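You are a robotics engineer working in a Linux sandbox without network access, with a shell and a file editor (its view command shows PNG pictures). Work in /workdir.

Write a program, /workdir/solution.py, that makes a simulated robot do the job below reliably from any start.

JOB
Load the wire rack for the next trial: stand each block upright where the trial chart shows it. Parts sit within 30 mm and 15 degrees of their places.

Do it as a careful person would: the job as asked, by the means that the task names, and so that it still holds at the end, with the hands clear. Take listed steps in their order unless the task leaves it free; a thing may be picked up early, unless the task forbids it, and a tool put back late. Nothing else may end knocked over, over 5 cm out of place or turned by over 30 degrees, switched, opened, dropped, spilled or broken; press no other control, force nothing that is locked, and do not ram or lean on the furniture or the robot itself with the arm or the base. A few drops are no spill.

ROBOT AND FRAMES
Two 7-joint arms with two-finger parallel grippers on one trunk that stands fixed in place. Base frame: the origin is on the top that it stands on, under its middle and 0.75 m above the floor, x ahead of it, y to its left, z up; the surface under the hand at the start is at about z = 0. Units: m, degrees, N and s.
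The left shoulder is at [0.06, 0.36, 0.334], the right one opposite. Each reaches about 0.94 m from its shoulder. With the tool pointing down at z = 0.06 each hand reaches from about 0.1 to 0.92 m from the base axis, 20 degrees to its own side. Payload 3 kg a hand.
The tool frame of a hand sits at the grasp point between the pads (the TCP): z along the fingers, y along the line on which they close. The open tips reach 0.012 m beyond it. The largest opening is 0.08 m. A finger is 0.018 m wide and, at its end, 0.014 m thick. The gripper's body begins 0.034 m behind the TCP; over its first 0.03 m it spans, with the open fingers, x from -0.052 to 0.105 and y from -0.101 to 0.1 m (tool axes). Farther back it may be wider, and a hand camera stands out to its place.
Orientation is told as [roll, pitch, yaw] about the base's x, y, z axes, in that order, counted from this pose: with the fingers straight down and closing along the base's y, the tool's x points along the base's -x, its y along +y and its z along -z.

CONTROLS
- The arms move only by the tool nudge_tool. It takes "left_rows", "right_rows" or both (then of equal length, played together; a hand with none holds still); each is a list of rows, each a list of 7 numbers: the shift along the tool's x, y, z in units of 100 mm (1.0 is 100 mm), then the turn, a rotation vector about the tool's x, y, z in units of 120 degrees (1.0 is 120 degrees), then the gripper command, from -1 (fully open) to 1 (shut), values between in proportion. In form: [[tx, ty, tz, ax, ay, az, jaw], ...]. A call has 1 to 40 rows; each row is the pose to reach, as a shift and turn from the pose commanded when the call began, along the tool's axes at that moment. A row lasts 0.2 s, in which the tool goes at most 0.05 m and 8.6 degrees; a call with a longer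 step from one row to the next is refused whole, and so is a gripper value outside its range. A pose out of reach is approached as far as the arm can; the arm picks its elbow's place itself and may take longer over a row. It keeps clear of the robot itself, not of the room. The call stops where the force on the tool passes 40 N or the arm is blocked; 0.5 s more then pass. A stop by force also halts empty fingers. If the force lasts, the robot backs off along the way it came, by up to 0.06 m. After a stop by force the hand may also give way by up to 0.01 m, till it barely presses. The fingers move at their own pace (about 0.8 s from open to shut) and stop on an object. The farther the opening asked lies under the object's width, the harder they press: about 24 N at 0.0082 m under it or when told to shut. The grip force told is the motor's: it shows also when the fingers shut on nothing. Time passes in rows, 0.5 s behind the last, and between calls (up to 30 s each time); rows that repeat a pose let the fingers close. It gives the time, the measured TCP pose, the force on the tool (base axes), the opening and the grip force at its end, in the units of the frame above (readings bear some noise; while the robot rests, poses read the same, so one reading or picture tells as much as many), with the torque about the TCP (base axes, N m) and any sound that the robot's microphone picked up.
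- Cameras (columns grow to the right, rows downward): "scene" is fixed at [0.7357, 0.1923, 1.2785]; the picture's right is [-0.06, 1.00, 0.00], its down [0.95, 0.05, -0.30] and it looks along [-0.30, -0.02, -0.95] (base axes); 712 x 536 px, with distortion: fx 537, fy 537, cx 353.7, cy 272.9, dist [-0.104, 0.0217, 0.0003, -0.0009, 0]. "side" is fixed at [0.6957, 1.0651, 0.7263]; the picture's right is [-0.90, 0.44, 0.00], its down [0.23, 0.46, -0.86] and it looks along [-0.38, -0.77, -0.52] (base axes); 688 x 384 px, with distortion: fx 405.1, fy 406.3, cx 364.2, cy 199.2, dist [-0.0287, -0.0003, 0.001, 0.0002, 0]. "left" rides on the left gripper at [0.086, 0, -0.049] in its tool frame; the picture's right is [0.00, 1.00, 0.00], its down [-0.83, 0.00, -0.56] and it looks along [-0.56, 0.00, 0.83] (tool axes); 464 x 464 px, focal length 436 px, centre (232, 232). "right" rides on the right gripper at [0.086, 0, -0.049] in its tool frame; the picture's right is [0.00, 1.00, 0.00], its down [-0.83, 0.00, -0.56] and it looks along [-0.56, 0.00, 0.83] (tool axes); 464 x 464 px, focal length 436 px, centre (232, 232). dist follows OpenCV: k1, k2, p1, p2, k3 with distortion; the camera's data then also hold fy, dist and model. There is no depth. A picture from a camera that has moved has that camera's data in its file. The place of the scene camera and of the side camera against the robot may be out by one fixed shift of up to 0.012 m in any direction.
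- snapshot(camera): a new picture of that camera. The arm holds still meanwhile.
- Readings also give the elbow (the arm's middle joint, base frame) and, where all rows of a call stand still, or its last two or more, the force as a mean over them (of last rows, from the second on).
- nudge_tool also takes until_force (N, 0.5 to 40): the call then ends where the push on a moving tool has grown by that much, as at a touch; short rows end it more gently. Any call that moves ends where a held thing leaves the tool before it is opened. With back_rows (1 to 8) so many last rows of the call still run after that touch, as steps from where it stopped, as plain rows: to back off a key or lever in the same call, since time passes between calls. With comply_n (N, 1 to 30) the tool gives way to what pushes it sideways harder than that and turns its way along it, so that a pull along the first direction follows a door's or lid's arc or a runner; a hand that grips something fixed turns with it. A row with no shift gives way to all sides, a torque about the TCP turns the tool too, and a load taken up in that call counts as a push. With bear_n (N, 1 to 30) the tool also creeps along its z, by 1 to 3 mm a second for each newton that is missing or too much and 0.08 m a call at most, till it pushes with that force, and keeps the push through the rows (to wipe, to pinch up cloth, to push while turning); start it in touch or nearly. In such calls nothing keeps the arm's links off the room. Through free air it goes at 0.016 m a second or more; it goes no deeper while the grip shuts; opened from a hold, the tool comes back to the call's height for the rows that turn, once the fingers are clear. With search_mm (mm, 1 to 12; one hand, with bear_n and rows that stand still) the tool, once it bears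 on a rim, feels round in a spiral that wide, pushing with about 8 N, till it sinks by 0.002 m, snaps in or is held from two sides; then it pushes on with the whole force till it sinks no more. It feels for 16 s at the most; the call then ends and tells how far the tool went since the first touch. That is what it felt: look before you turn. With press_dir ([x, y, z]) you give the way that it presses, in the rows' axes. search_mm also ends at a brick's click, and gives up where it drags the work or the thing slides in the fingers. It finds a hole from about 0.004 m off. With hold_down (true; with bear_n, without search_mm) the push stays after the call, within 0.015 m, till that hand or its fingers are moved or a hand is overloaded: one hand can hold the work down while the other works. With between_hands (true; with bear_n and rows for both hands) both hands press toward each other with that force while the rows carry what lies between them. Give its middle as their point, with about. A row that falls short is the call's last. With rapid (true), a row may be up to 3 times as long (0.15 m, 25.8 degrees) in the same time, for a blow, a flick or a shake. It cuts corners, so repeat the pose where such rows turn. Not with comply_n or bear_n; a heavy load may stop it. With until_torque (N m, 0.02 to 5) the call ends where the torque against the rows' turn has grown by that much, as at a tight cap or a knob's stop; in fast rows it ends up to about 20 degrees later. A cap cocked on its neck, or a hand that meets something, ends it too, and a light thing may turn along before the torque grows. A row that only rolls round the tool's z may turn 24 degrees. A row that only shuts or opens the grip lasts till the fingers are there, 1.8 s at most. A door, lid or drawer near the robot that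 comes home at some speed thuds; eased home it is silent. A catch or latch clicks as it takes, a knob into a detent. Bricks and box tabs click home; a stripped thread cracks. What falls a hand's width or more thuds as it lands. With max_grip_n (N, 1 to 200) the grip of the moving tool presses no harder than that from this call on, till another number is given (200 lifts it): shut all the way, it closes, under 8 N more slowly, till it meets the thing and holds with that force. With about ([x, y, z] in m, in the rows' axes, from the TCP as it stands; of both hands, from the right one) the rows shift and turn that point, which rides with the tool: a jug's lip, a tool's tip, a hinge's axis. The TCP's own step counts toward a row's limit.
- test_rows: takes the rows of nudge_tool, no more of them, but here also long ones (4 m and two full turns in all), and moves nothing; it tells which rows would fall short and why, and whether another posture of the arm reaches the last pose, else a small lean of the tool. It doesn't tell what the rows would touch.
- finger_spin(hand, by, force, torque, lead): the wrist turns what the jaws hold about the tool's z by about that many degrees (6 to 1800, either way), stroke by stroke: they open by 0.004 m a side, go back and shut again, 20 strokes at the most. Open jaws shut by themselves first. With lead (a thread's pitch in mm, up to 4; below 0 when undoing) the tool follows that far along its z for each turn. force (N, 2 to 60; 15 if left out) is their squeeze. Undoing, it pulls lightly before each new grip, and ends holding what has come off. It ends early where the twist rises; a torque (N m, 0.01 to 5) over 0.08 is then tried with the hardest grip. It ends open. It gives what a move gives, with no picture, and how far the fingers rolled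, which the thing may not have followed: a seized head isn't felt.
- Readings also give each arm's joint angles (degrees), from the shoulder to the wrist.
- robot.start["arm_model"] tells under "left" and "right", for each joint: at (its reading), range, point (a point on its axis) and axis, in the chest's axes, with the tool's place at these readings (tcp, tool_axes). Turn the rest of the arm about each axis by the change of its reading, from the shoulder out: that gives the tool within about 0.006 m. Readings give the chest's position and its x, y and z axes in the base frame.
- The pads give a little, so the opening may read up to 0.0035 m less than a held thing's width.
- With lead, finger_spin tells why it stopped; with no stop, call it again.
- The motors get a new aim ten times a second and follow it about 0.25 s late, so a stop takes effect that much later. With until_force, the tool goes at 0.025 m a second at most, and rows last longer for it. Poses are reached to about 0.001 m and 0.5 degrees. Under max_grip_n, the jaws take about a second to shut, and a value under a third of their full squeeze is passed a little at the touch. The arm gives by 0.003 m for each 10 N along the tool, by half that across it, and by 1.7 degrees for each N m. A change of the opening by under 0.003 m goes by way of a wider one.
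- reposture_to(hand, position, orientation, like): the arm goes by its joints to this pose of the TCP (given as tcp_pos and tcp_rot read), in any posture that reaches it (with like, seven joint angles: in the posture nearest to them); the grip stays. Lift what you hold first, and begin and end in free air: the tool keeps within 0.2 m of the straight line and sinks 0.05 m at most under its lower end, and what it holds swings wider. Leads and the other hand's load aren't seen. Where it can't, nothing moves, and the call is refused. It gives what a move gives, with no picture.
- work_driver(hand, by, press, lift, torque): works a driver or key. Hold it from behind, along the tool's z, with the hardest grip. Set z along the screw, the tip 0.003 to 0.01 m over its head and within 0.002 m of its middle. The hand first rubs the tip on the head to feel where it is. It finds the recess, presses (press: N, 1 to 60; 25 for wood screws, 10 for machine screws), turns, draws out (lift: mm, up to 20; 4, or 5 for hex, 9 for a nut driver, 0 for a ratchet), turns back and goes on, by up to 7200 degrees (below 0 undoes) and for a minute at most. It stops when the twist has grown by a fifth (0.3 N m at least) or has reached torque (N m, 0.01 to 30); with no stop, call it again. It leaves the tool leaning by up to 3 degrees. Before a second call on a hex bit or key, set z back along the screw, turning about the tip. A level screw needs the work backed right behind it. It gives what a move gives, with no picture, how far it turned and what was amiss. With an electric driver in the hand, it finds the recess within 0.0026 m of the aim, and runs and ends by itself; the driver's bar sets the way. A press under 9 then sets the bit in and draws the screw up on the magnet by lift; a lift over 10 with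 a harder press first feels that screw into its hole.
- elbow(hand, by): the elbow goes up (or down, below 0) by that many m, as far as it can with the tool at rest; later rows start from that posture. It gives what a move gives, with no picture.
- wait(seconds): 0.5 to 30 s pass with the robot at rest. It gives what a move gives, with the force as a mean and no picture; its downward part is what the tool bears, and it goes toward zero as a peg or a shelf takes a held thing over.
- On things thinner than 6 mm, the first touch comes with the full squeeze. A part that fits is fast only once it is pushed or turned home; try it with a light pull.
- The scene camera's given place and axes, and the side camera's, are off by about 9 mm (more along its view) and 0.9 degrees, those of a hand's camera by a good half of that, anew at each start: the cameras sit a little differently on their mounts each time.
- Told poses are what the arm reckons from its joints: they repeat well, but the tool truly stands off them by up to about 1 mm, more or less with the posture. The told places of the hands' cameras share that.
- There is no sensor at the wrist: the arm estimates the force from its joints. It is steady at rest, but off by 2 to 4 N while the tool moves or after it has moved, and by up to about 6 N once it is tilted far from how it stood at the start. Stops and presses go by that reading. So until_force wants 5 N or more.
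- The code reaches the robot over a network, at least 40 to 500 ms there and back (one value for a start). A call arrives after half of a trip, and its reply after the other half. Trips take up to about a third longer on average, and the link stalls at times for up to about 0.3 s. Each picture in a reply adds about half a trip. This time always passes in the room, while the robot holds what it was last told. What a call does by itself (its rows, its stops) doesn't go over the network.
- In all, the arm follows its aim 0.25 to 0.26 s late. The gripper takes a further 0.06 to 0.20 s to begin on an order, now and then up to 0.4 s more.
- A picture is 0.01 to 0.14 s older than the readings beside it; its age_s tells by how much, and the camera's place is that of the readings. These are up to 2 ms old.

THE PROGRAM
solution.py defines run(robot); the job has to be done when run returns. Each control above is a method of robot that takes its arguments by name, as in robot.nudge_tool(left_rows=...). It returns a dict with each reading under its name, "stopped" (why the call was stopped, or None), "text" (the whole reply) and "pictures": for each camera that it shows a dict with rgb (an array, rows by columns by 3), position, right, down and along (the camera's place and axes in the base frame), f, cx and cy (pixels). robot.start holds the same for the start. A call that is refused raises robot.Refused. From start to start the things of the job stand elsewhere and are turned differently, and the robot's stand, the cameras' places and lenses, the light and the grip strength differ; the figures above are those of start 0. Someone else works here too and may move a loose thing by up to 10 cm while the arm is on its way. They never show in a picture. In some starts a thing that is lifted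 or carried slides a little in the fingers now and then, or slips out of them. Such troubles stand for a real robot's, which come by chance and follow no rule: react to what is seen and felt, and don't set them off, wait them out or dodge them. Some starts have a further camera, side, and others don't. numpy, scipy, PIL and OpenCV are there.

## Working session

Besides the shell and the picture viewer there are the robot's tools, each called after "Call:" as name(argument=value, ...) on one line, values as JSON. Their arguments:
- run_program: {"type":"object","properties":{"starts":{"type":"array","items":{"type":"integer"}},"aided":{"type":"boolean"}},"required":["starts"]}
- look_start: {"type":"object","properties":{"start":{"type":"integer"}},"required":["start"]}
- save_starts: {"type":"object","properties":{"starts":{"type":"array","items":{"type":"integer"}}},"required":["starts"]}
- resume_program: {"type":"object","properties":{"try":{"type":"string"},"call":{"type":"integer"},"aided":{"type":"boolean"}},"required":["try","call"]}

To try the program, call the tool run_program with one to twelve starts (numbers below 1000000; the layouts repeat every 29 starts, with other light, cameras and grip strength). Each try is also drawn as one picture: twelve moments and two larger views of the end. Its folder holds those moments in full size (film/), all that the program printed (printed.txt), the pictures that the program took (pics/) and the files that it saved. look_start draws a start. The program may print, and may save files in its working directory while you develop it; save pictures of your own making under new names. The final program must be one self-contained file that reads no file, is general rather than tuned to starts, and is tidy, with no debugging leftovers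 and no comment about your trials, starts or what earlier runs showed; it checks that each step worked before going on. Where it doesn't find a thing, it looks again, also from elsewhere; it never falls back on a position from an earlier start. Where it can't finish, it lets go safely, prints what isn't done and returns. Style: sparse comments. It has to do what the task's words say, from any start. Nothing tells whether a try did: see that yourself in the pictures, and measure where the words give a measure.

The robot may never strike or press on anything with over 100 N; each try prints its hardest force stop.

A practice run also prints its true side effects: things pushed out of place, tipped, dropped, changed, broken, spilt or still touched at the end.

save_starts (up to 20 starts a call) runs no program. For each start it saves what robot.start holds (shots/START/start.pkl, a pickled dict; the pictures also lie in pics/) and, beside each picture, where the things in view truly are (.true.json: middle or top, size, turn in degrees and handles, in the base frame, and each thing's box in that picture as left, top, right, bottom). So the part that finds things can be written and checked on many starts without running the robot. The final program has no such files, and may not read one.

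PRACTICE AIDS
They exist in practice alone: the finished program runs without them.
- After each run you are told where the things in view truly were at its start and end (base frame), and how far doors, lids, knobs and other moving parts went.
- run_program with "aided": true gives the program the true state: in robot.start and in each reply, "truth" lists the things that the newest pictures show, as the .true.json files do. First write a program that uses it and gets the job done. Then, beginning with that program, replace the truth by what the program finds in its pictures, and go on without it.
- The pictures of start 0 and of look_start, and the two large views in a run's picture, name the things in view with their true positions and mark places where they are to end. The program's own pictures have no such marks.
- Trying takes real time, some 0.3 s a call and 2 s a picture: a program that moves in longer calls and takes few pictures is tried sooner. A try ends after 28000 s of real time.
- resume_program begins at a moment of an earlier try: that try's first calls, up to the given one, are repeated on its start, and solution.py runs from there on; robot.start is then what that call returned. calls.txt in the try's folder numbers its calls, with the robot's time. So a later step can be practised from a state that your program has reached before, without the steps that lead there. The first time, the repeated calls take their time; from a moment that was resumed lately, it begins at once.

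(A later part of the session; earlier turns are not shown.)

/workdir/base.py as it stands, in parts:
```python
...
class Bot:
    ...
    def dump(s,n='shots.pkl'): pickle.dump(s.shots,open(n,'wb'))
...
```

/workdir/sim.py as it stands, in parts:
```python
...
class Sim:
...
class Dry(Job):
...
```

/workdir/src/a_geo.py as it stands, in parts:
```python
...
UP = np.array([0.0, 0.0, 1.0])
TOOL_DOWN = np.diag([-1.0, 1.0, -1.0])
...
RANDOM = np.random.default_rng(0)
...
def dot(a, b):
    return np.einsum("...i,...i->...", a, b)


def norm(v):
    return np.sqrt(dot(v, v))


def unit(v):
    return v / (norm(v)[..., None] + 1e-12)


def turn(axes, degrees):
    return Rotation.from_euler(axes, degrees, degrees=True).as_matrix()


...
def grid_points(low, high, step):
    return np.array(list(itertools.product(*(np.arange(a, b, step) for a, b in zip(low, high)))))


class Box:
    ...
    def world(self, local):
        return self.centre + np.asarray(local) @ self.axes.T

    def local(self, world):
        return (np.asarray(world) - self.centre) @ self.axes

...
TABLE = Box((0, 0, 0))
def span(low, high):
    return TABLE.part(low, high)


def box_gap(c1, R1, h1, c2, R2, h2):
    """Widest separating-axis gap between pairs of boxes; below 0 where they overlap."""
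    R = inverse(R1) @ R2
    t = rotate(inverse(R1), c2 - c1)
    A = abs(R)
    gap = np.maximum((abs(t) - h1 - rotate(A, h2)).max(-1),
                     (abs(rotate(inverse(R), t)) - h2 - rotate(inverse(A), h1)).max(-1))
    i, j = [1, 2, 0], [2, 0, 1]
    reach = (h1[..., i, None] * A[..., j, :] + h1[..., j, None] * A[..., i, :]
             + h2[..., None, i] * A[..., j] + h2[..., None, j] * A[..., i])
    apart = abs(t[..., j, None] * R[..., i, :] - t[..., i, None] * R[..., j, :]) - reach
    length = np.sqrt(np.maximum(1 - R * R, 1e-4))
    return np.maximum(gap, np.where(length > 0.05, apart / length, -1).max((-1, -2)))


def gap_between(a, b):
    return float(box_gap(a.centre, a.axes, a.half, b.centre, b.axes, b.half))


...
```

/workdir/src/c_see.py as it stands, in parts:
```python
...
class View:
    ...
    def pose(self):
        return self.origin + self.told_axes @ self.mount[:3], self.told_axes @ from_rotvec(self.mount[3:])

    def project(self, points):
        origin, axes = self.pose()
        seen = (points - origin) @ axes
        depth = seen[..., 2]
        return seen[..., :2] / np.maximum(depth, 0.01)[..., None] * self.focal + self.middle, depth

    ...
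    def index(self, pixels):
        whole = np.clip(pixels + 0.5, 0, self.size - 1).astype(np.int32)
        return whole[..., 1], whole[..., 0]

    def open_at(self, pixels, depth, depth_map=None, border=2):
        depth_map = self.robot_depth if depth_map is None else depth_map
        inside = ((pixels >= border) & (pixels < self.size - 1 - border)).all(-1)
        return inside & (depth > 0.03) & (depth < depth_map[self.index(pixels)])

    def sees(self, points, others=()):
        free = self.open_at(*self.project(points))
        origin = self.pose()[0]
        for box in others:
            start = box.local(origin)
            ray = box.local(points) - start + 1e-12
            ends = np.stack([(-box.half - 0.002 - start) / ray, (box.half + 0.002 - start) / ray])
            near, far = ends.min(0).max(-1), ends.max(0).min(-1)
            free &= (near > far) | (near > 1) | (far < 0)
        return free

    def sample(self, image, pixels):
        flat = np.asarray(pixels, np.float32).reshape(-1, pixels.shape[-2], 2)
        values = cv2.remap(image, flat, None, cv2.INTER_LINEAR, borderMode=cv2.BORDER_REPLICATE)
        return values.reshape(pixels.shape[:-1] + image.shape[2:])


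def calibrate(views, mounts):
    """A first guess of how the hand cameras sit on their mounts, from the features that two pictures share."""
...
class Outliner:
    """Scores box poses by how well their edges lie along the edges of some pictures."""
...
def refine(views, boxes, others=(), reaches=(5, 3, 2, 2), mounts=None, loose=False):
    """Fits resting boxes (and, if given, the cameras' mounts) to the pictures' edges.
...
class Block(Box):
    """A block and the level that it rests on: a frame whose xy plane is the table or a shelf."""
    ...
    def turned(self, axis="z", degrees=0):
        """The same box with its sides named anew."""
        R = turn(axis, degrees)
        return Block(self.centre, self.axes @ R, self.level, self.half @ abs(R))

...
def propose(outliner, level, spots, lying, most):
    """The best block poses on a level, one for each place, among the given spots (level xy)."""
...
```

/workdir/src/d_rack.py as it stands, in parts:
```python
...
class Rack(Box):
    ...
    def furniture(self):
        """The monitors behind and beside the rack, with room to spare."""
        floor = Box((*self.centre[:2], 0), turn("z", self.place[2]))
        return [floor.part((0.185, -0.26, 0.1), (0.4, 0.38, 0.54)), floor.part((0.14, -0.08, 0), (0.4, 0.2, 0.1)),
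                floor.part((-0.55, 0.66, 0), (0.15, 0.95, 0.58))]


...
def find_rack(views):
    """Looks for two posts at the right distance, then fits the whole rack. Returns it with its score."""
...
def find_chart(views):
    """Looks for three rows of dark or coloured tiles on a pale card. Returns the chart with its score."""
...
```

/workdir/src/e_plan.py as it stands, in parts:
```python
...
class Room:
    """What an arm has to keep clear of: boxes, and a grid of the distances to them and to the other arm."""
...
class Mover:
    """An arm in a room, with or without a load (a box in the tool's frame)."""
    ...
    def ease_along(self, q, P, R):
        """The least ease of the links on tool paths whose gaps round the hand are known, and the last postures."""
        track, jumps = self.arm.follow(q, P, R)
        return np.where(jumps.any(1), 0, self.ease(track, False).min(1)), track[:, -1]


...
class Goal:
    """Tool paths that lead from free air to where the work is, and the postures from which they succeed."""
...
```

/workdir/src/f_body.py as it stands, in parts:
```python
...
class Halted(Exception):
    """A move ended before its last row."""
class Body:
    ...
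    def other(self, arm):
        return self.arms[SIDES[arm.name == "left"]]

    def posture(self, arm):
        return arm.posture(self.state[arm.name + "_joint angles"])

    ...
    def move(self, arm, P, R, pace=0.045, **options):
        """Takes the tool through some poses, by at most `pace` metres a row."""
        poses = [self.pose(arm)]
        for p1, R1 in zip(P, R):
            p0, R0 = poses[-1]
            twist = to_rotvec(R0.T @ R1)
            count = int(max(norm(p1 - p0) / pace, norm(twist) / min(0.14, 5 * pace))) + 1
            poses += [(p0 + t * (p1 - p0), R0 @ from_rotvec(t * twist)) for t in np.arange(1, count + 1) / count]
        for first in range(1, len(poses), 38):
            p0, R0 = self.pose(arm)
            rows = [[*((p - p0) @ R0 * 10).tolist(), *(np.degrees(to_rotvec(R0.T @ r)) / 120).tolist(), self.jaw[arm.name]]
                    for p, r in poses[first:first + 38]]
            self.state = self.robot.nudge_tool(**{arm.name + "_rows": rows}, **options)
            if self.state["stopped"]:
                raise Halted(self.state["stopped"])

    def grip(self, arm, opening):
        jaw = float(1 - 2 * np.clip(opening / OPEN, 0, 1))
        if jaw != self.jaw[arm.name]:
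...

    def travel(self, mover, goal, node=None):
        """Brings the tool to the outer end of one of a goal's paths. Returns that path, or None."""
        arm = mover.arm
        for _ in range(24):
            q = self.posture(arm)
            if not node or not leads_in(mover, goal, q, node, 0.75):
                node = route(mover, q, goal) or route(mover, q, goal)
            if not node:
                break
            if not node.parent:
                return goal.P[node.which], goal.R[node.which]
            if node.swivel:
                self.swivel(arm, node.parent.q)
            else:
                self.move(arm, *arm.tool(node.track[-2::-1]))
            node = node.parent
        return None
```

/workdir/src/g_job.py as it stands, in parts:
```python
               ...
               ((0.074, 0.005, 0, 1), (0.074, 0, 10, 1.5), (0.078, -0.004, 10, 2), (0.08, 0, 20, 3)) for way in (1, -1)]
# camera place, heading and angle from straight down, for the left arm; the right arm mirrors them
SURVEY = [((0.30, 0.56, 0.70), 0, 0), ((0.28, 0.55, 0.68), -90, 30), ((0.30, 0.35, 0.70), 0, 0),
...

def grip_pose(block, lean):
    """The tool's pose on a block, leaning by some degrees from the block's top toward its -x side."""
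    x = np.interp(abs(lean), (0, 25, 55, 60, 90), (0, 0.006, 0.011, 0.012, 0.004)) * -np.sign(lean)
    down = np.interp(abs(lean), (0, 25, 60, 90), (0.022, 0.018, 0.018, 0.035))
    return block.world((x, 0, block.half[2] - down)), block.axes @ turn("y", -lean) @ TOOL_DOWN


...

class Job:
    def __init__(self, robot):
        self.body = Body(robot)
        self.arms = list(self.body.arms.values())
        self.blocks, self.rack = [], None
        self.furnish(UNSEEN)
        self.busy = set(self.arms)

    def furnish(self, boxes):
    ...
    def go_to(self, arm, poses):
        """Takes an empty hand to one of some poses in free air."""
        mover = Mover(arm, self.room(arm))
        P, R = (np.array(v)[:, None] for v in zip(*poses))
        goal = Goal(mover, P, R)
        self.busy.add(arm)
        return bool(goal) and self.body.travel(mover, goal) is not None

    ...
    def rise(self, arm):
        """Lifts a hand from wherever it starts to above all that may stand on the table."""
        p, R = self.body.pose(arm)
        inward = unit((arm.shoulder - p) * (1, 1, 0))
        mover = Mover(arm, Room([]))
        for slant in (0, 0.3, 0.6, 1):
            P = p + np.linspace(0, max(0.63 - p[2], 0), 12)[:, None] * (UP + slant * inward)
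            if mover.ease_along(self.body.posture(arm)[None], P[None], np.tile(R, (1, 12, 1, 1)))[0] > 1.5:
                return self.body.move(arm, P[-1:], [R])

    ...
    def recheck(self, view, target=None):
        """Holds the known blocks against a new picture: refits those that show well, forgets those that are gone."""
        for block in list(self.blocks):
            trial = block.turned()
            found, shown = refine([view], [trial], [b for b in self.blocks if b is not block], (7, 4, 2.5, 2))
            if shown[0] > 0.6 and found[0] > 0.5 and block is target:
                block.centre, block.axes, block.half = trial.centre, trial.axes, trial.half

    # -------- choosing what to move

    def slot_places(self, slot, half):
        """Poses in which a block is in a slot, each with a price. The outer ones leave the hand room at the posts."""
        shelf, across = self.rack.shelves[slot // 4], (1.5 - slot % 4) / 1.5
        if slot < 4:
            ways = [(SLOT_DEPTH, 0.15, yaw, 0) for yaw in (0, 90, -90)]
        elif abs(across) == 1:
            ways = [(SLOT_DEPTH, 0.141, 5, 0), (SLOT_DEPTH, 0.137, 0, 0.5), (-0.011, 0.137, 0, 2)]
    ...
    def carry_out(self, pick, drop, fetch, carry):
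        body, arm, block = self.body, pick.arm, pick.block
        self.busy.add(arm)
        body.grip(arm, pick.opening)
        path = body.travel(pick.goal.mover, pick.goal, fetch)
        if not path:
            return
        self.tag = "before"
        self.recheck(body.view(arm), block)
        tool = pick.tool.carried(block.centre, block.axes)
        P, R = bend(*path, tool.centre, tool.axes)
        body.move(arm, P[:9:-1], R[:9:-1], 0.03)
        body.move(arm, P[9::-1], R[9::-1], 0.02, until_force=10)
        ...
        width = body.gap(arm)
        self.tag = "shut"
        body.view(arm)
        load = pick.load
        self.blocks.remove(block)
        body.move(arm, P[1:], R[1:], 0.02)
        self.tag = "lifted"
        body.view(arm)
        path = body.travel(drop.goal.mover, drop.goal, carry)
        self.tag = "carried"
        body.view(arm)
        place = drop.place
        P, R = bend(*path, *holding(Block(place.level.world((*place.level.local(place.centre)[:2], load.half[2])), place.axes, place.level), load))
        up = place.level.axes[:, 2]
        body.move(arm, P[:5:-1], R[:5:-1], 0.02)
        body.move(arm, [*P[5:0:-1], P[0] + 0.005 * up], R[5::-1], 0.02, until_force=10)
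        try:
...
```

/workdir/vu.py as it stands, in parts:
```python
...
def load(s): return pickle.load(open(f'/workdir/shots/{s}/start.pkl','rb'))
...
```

View /workdir/v/a.png

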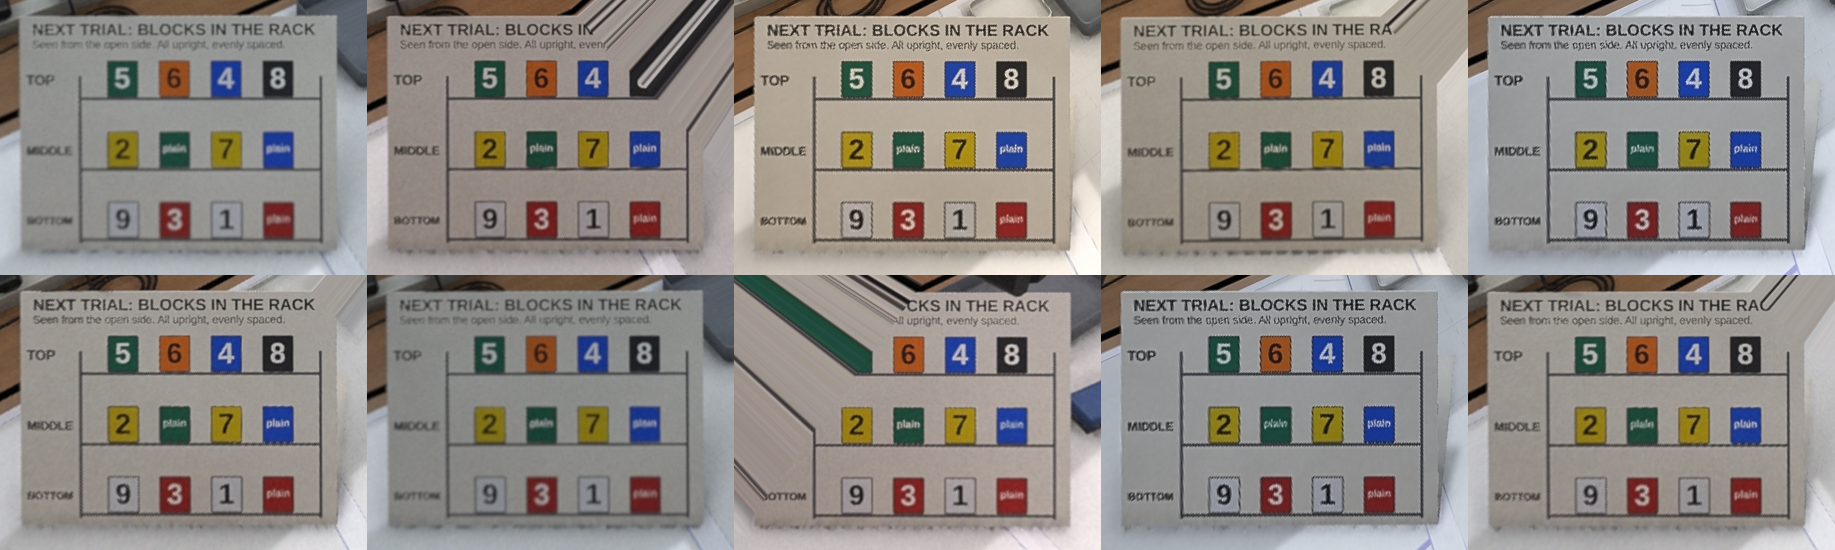

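```bash
cd /workdir && python - <<'EOF'
s=open('src/c_see.py').read()
s=s.replace('''    def sees(self, points, others=()):
        free = self.open_at(*self.project(points))
        origin = self.pose()[0]
        for box in others:
            start = box.local(origin)
            ray = box.local(points) - start + 1e-12
            ends = np.stack([(-box.half - 0.002 - start) / ray, (box.half + 0.002 - start) / ray])
            near, far = ends.min(0).max(-1), ends.max(0).min(-1)
            free &= (near > far) | (near > 1) | (far < 0)
        return free
''','''    def sees(self, points, others=()):
        return self.open_at(*self.project(points)) & in_sight(self.pose()[0], points, others)
''')
open('src/c_see.py','w').write(s)
s=open('src/a_geo.py').read()
s=s.replace('''def box_gap(''','''def in_sight(eyes, points, boxes, margin=0.002):
    """Whether the lines from eyes to points pass clear of some boxes."""
    free = np.ones(np.broadcast(eyes, points).shape[:-1], bool)
    for box in boxes:
        start = box.local(eyes)
        ray = box.local(points) - start + 1e-12
        ends = np.stack([(-box.half - margin - start) / ray, (box.half + margin - start) / ray])
        near, far = ends.min(0).max(-1), ends.max(0).min(-1)
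        free &= (near > far) | (near > 1) | (far < 0)
    return free


def box_gap(''')
open('src/a_geo.py','w').write(s)

s=open('src/f_body.py').read()
s=s.replace('''                raise Halted(self.state["stopped"])
''','''                raise Halted(self.state["stopped"])
        if norm(self.pose(arm)[0] - poses[-1][0]) > 0.006:
            raise Halted("the arm fell short")
''')
s=s.replace('''    def travel(self, mover, goal, node=None):''','''    def travel(self, goal, node=None):''').replace('''        arm = mover.arm
        for _ in range(24):''','''        mover, arm = goal.mover, goal.mover.arm
        for _ in range(24):''')
open('src/f_body.py','w').write(s)

s=open('src/g_job.py').read()
a=s.index('# camera place, heading'); b=s.index('def grip_pose')
s=s[:a]+'\n\n'+s[b:]
a=s.index('class Job:'); b=s.index('    # -------- choosing what to move')
s=s[:a]+'''class Job(Bench):
    def sheltered(self, block):
        return block.level in self.rack.shelves[1:]

'''+s[b:]
s=s.replace("body.travel(pick.goal.mover, pick.goal, fetch)","body.travel(pick.goal, fetch)").replace("body.travel(drop.goal.mover, drop.goal, carry)","body.travel(drop.goal, carry)")
open('src/h_job.py','w').write(s)
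import os; os.remove('src/g_job.py')
EOF
cat > src/d_read.py <<'EOF'
# ---------------------------------------------------------------- reading colours and numbers

SHARP_ENOUGH = 0.9


class Panel:
    """A flat field with a mark on it, and the sharpest picture of it so far."""

    def __init__(self, width, height):
        x, y = np.meshgrid(np.arange(-width, width, 0.0005), np.arange(height, -height, -0.0005))
        self.points = np.dstack([x, y, 0 * x])
        self.sharpness, self.image = 0, None

    def sharpness_from(self, frame, eyes, focal, others):
        """Pixels to the millimetre that a camera would get."""
        seen = frame.local(eyes)
        free = in_sight(eyes[..., None, :], frame.world(self.points[::12, ::12].reshape(-1, 3)), others).all(-1)
        return free * np.maximum(focal * seen[..., 2] / dot(seen, seen) / 1000, 0)

    def study(self, frame, view, others):
        sharpness = self.sharpness_from(frame, view.pose()[0], view.focal[0], others)
        if sharpness > self.sharpness:
            pixels, depth = view.project(frame.world(self.points))
            if view.open_at(pixels, depth).all():
                self.sharpness, self.image = sharpness, cv2.pyrDown(view.sample(view.rgb, pixels))


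def side_frames(block):
    """A frame on each long side of a block, the first on its -x side."""
    return [Box(side.world((-side.half[0], 0, 0)), side.axes @ turn("xz", (90, -90)))
            for side in (block.turned("z", 90 * k) for k in range(4))]


EOF
cat > src/g_bench.py <<'EOF'
# ---------------------------------------------------------------- keeping track of the table

# camera place, heading and angle from straight down, for the left arm; the right arm mirrors them
OVERVIEW = [((0.28, 0.22, 0.68), 80, 30), ((0.30, 0.13, 0.70), 0, 0), ((0.24, 0.2, 0.70), 0, 28),
            ((0.24, 0.42, 0.70), -20, 28), ((0.30, 0.35, 0.70), 0, 0), ((0.28, 0.55, 0.68), -90, 30),
            ((0.30, 0.56, 0.70), 0, 0)]
CLUTTER = span((-0.1, -1, 0), (1, 1, 0.115))
UNSEEN = [CLUTTER, span((0.43, -0.35, 0), (1, 0.9, 0.52)), span((0.35, -1, 0), (1, 0.1, 0.28)),
          span((-0.1, 0.66, 0), (0.7, 1.1, 0.57))]
BEHIND = span((-1, -2, 0), (-0.25, 2, 0.5))
TABLE_SPOTS = grid_points((0, -0.7), (0.7, 0.9), 0.007)
SHELF_SPOTS = grid_points((-0.06, -0.21), (0.045, 0.21), 0.005)


def camera_pose(eye, heading, angle):
    R = turn("yz", (34.1 - angle, heading)) @ TOOL_DOWN
    return np.array(eye) - R @ CAMERA_AT, R


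def outlooks(target, headings, angles, distances):
    """Camera places round a point, and the tool's poses for them."""
    ways = [(target - distance * turn("yz", (-angle, heading)) @ -UP, heading, angle)
            for heading in headings for angle in angles for distance in distances]
    return np.array([way[0] for way in ways]), [camera_pose(*way) for way in ways]


class Bench:
    """What is known of the things on the table, and the looking that keeps it up to date."""

    def __init__(self, robot):
        self.body = Body(robot)
        self.arms = list(self.body.arms.values())
        self.blocks, self.rack, self.chart = [], None, None
        self.tiles = [Panel(0.015, 0.018) for _ in TILES]
        self.busy = set(self.arms)
        self.furnish()

    def furnish(self):
        boxes = UNSEEN
        if self.rack:
            boxes = self.rack.boxes() + self.rack.furniture() + self.chart.boxes()
            boxes += [CLUTTER] * (len(self.blocks) < len(TILES))
        self.fixed = Room(boxes + STAND + [BEHIND] + [b for arm in self.arms for b in arm.column])

    def room(self, arm=None, without=None):
        balls = self.body.balls(self.body.other(arm)) if arm else ()
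        return Room(self.besides(without), balls, self.fixed)

    def besides(self, block):
        return [b for b in self.blocks if b is not block]

    def screens(self, block=None):
        """What may stand between a camera and a block."""
        return self.besides(block) + self.rack.boxes() + self.chart.boxes()[1:]

    # -------- moving an empty hand

    def go_to(self, arm, poses, costs=None, alone=True):
        """Takes an empty hand to one of some poses in free air."""
        P, R = (np.array(v)[:, None] for v in zip(*poses))
        goal = Goal(Mover(arm, self.room(None if alone else arm)), P, R, costs)
        if not goal:
            return False
        if alone:
            self.park(self.body.other(arm))
            goal.mover = Mover(arm, self.room(arm))
        self.busy.add(arm)
        return self.body.travel(goal) is not None

    def park(self, arm):
        if arm in self.busy:
            self.go_to(arm, [((x, arm.side * 0.52, 0.66), turn("z", arm.side * a) @ TOOL_DOWN)
                             for x in (0.26, 0.32) for a in (-30, 0, 30)], alone=False)
            self.busy.discard(arm)

    def rise(self, arm):
        """Lifts a hand from wherever it starts to above all that may stand on the table."""
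        p, R = self.body.pose(arm)
        inward = unit((arm.shoulder - p) * (1, 1, 0))
        mover = Mover(arm, Room([]))
        for slant in (0, 0.3, 0.6, 1):
            P = p + np.linspace(0, max(0.63 - p[2], 0), 12)[:, None] * (UP + slant * inward)
            if mover.ease_along(self.body.posture(arm)[None], P[None], np.tile(R, (1, 12, 1, 1)))[0] > 1.5:
                return self.body.move(arm, P[-1:], [R])

    # -------- looking

    def look(self, target, poses, costs):
        """A list with a picture from one of some poses, or an empty one if no arm gets there."""
        usable = np.flatnonzero(np.isfinite(costs))
        for arm in sorted(self.arms, key=lambda a: norm(a.shoulder - target) - 0.25 * (a in self.busy)):
            if len(usable) and self.go_to(arm, [poses[i] for i in usable], costs[usable]):
                return [self.body.view(arm)]
        return []

    def look_at(self, target, headings, angles, distances):
        eyes, poses = outlooks(target, headings, angles, distances)
        free = in_sight(eyes, target + 0.08 * unit(eyes - target), self.screens(), 0.01)
        return self.look(target, poses, np.where(free, 5 * norm(eyes - target), np.inf))

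    def overview(self, stray=0):
        """Pictures of the whole table from above, the places varied by up to `stray` metres."""
        views = []
        for arm in self.arms:
            for eye, heading, angle in OVERVIEW:
                eye = np.multiply(eye, (1, arm.side, 1)) + RANDOM.uniform(-stray, stray, 3) * (1, 1, 0.3)
                if self.go_to(arm, [camera_pose(eye, arm.side * heading + a, angle) for a in (0, -20, 20)], np.array([0, 3, 3])):
                    views.append(self.body.view(arm))
        return views

    def shelf_views(self):
        return [view for y in (0.11, -0.11)
                for view in self.look_at(self.rack.world((FRONT, y, -0.08)), range(-30, 31, 15), (55, 65, 75), (0.38, 0.44))]

    def survey(self):
        """Finds the cameras' mounts, the rack, the chart and the blocks. Returns whether it found the first three."""
        views = []
        for arm in self.arms:
            self.rise(arm)
        for stray in (0, 0.06, 0.1):
            views += self.overview(stray)
            calibrate(views, self.body.mounts)
            self.blocks = []
            self.accept(views, propose(Outliner(views, 2), TABLE, TABLE_SPOTS, False, 20))
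            refine(views, self.blocks, reaches=(5, 4, 3, 2, 2), mounts=self.body.mounts)
            (rack, rack_score), (chart, chart_score) = find_rack(views), find_chart(views)
            self.scores = rack_score, chart_score
            if rack_score > 0.38 and chart_score > 0.55:
                self.rack, self.chart = rack, chart
                self.discover(views)
                self.furnish()
                self.read_chart(views)
                self.identify(views)
                return True
        return False

    def accept(self, views, likely):
        """Takes on those of some likely blocks whose outlines show."""
        rated, solid = [], STAND + [b for arm in self.arms for b in arm.column[:1]]
        for block in likely:
            found, shown = refine(views, [block], self.blocks, (6, 4, 3, 2, 2))
            rated.append(found[0] * shown[0] / (shown[0] + 0.15))
        for i in np.argsort(rated)[::-1]:
            free = all(gap_between(likely[i], b) > -0.005 for b in self.blocks + solid)
            if rated[i] > 0.62 and free and len(self.blocks) < len(TILES):
                self.blocks.append(likely[i])

    def discover(self, views):
        if len(self.blocks) < len(TILES):
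            outliner = Outliner(views, lambda view: 1.3 / max(view.origin[2], 0.25), self.blocks)
            self.accept(views, [block for level in [TABLE] + self.rack.shelves for lying in (False, True) for block in
                                propose(outliner, level, TABLE_SPOTS if level is TABLE else SHELF_SPOTS, lying, 5)])

    def read_chart(self, views):
        heading = self.chart.place[2] + 90
        views = views + self.look_at(self.chart.centre, heading + np.arange(-45, 46, 15), (30, 45, 60), (0.4, 0.46, 0.52))
        for view in views:
            for tile, at in zip(self.tiles, self.chart.world(TILES)):
                tile.study(Box(at, self.chart.axes), view, self.blocks + [self.rack])

    def inspect(self, block, views):
        """Looks at a block from nearby till two of its sides have been seen sharply."""
        block.sides = [Panel(0.02, 0.03) for _ in range(4)]
        screens, frames = self.screens(block), side_frames(block)
        eyes, poses = outlooks(block.centre, range(0, 360, 15), (35, 50, 62, 75), (0.2, 0.24))
        offered = np.array([side.sharpness_from(frame, eyes, views[0].focal[0], screens)
                            for side, frame in zip(block.sides, frames)]).T
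        new = views
        for _ in range(3):
            for view in new:
                for side, frame in zip(block.sides, frames):
                    side.study(frame, view, screens)
            known = np.array([side.sharpness for side in block.sides])
            now, then = (np.sort(np.minimum(s, 1.2 * SHARP_ENOUGH))[..., 2:].sum(-1) for s in (known, np.maximum(known, offered)))
            if np.sort(known)[2] >= SHARP_ENOUGH:
                break
            new = self.look(block.centre, poses, np.where(then > now + 0.2, 12 * (then.max() - then), np.inf))
            views += new

    def identify(self, views):
        for block in sorted(self.blocks, key=lambda b: b.centre[1]):
            self.inspect(block, views)


EOF
cat > rec.py <<'EOF'
# development harness: records views and calls
from dev import *
import traceback
class Rec:
    def __init__(s,robot): s.r=robot; s.start=robot.start; s.Refused=robot.Refused; s.job=None; s.log=open('log.txt','w',buffering=1); s.state=robot.start; s.n=0
    def __getattr__(s,name):
        def f(**k):
            r=getattr(s.r,name)(**k); s.n+=1
            caller=[fr.name for fr in traceback.extract_stack()[:-1] if '/src/' in fr.filename and not fr.name.startswith('<')]
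            if name=='snapshot':
                c=k['camera']; pic=dict(r['pictures'][c]); pic['png']=cv2.imencode('.png',pic.pop('rgb'))[1].tobytes(); J=s.job
                rec=dict(n=s.n,camera=c,pic=pic,state={a:b for a,b in s.state.items() if a not in('pictures','arm_model','truth')},mounts={a:b.copy() for a,b in J.body.mounts.items()},truth=r.get('truth'),tag=[c for c in caller if c not in('view','look','look_at')][-1],callers=caller,
                    blocks=[(b.centre,b.axes,b.half,getattr(b,'slot',None),-1 if b.level is TABLE else int(np.argmin([abs(b.level.centre[2]-x.centre[2]) for x in J.rack.shelves]))) for b in J.blocks],rack=J.rack and J.rack.place,chart=J.chart and J.chart.place,hand=getattr(J,'dev_hand',None))
                with open('views.pkl','ab') as o: pickle.dump(rec,o)
            else:
                before=s.state; s.state=r; short=False
                if name=='nudge_tool':
                    h='left' if 'left_rows' in k else 'right'; R=turn('xyz',before[h+'_tcp_rot'])@TOOL_DOWN
                    short=norm(before[h+'_tcp_pos']+R@k[h+'_rows'][-1][:3]/10-r[h+'_tcp_pos'])>0.004
                if k.get('until_force',99)<7 and r['stopped'] and 'as was asked' in r['stopped']: pass
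                elif r['stopped'] or short: print(s.n,name,caller[-3:],{a:b for a,b in k.items() if 'rows' not in a},r['stopped'] or r['text'][:600],file=s.log)
            return r
        return f
def records(path):
    out=[]
    with open(path+'/views.pkl','rb') as f:
        while True:
            try: out.append(pickle.load(f))
            except EOFError: return out
def rgb_of(r): return cv2.imdecode(np.frombuffer(r['pic']['png'],np.uint8),1)
_d=load(0)
class Fake:
    start=_d
def view_of(r,mounts=None):
    b=Body(Fake); b.state=r['state']; b.mounts=mounts or r['mounts']
    class R_:
        def snapshot(s,camera): return {'pictures':{camera:{**r['pic'],'rgb':rgb_of(r)}}}
    b.robot=R_(); v=b.view(b.arms[r['camera']]); v.body=b; v.arm=b.arms[r['camera']]; return v
def all_true(s):
    T=[]
    for f in glob.glob(f'/workdir/shots/{s%29}/pics/*.true.json'):
        for t in json.load(open(f))['things']:
            if t['name']=='block' and all(norm(np.array(t['centre'])-c)>0.01 for c in T): T.append(np.array(t['centre']))
    return np.array(T)
EOF
cat > solution.py <<'EOF'
import sys,os,time
sys.path.insert(0,'/workdir')
from rec import *
def run(robot):
    r=Rec(robot); j=Job(r); r.job=j; ok=j.survey(); j.shelf_views(); j.body.view(j.arms[0])
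    print(ok,len(j.blocks),np.round(j.scores,2),[round(float(np.sort([s.sharpness for s in b.sides])[2]),1) for b in j.blocks])
EOF
cat > t28.py <<'EOF'
from sim import *
n=int(sys.argv[1]); r=Sim(n); j=Dry(r); j.n=n; j.survey()
print(side_frames(Block((0,0,0),np.eye(3),TABLE))[0].axes, outlooks(np.zeros(3),[90],[60],[1])[0], outlooks(np.zeros(3),[90],[60],[1])[1][0][1]@CAMERA_AXES[:,2])
EOF
sed -i 's/s.furnish(s.rack.boxes().*; s.out=\[\]/s.chart=Chart(0.57,y-0.502,-123); s.furnish(); s.out=[]/' sim.py; python t28.py 0
```

```text
[[ 0.  0. -1.]
 [-1.  0. -0.]
 [ 0.  1.  0.]] [[-0.    -0.866  0.5  ]] [ 0.     0.866 -0.5  ]
```

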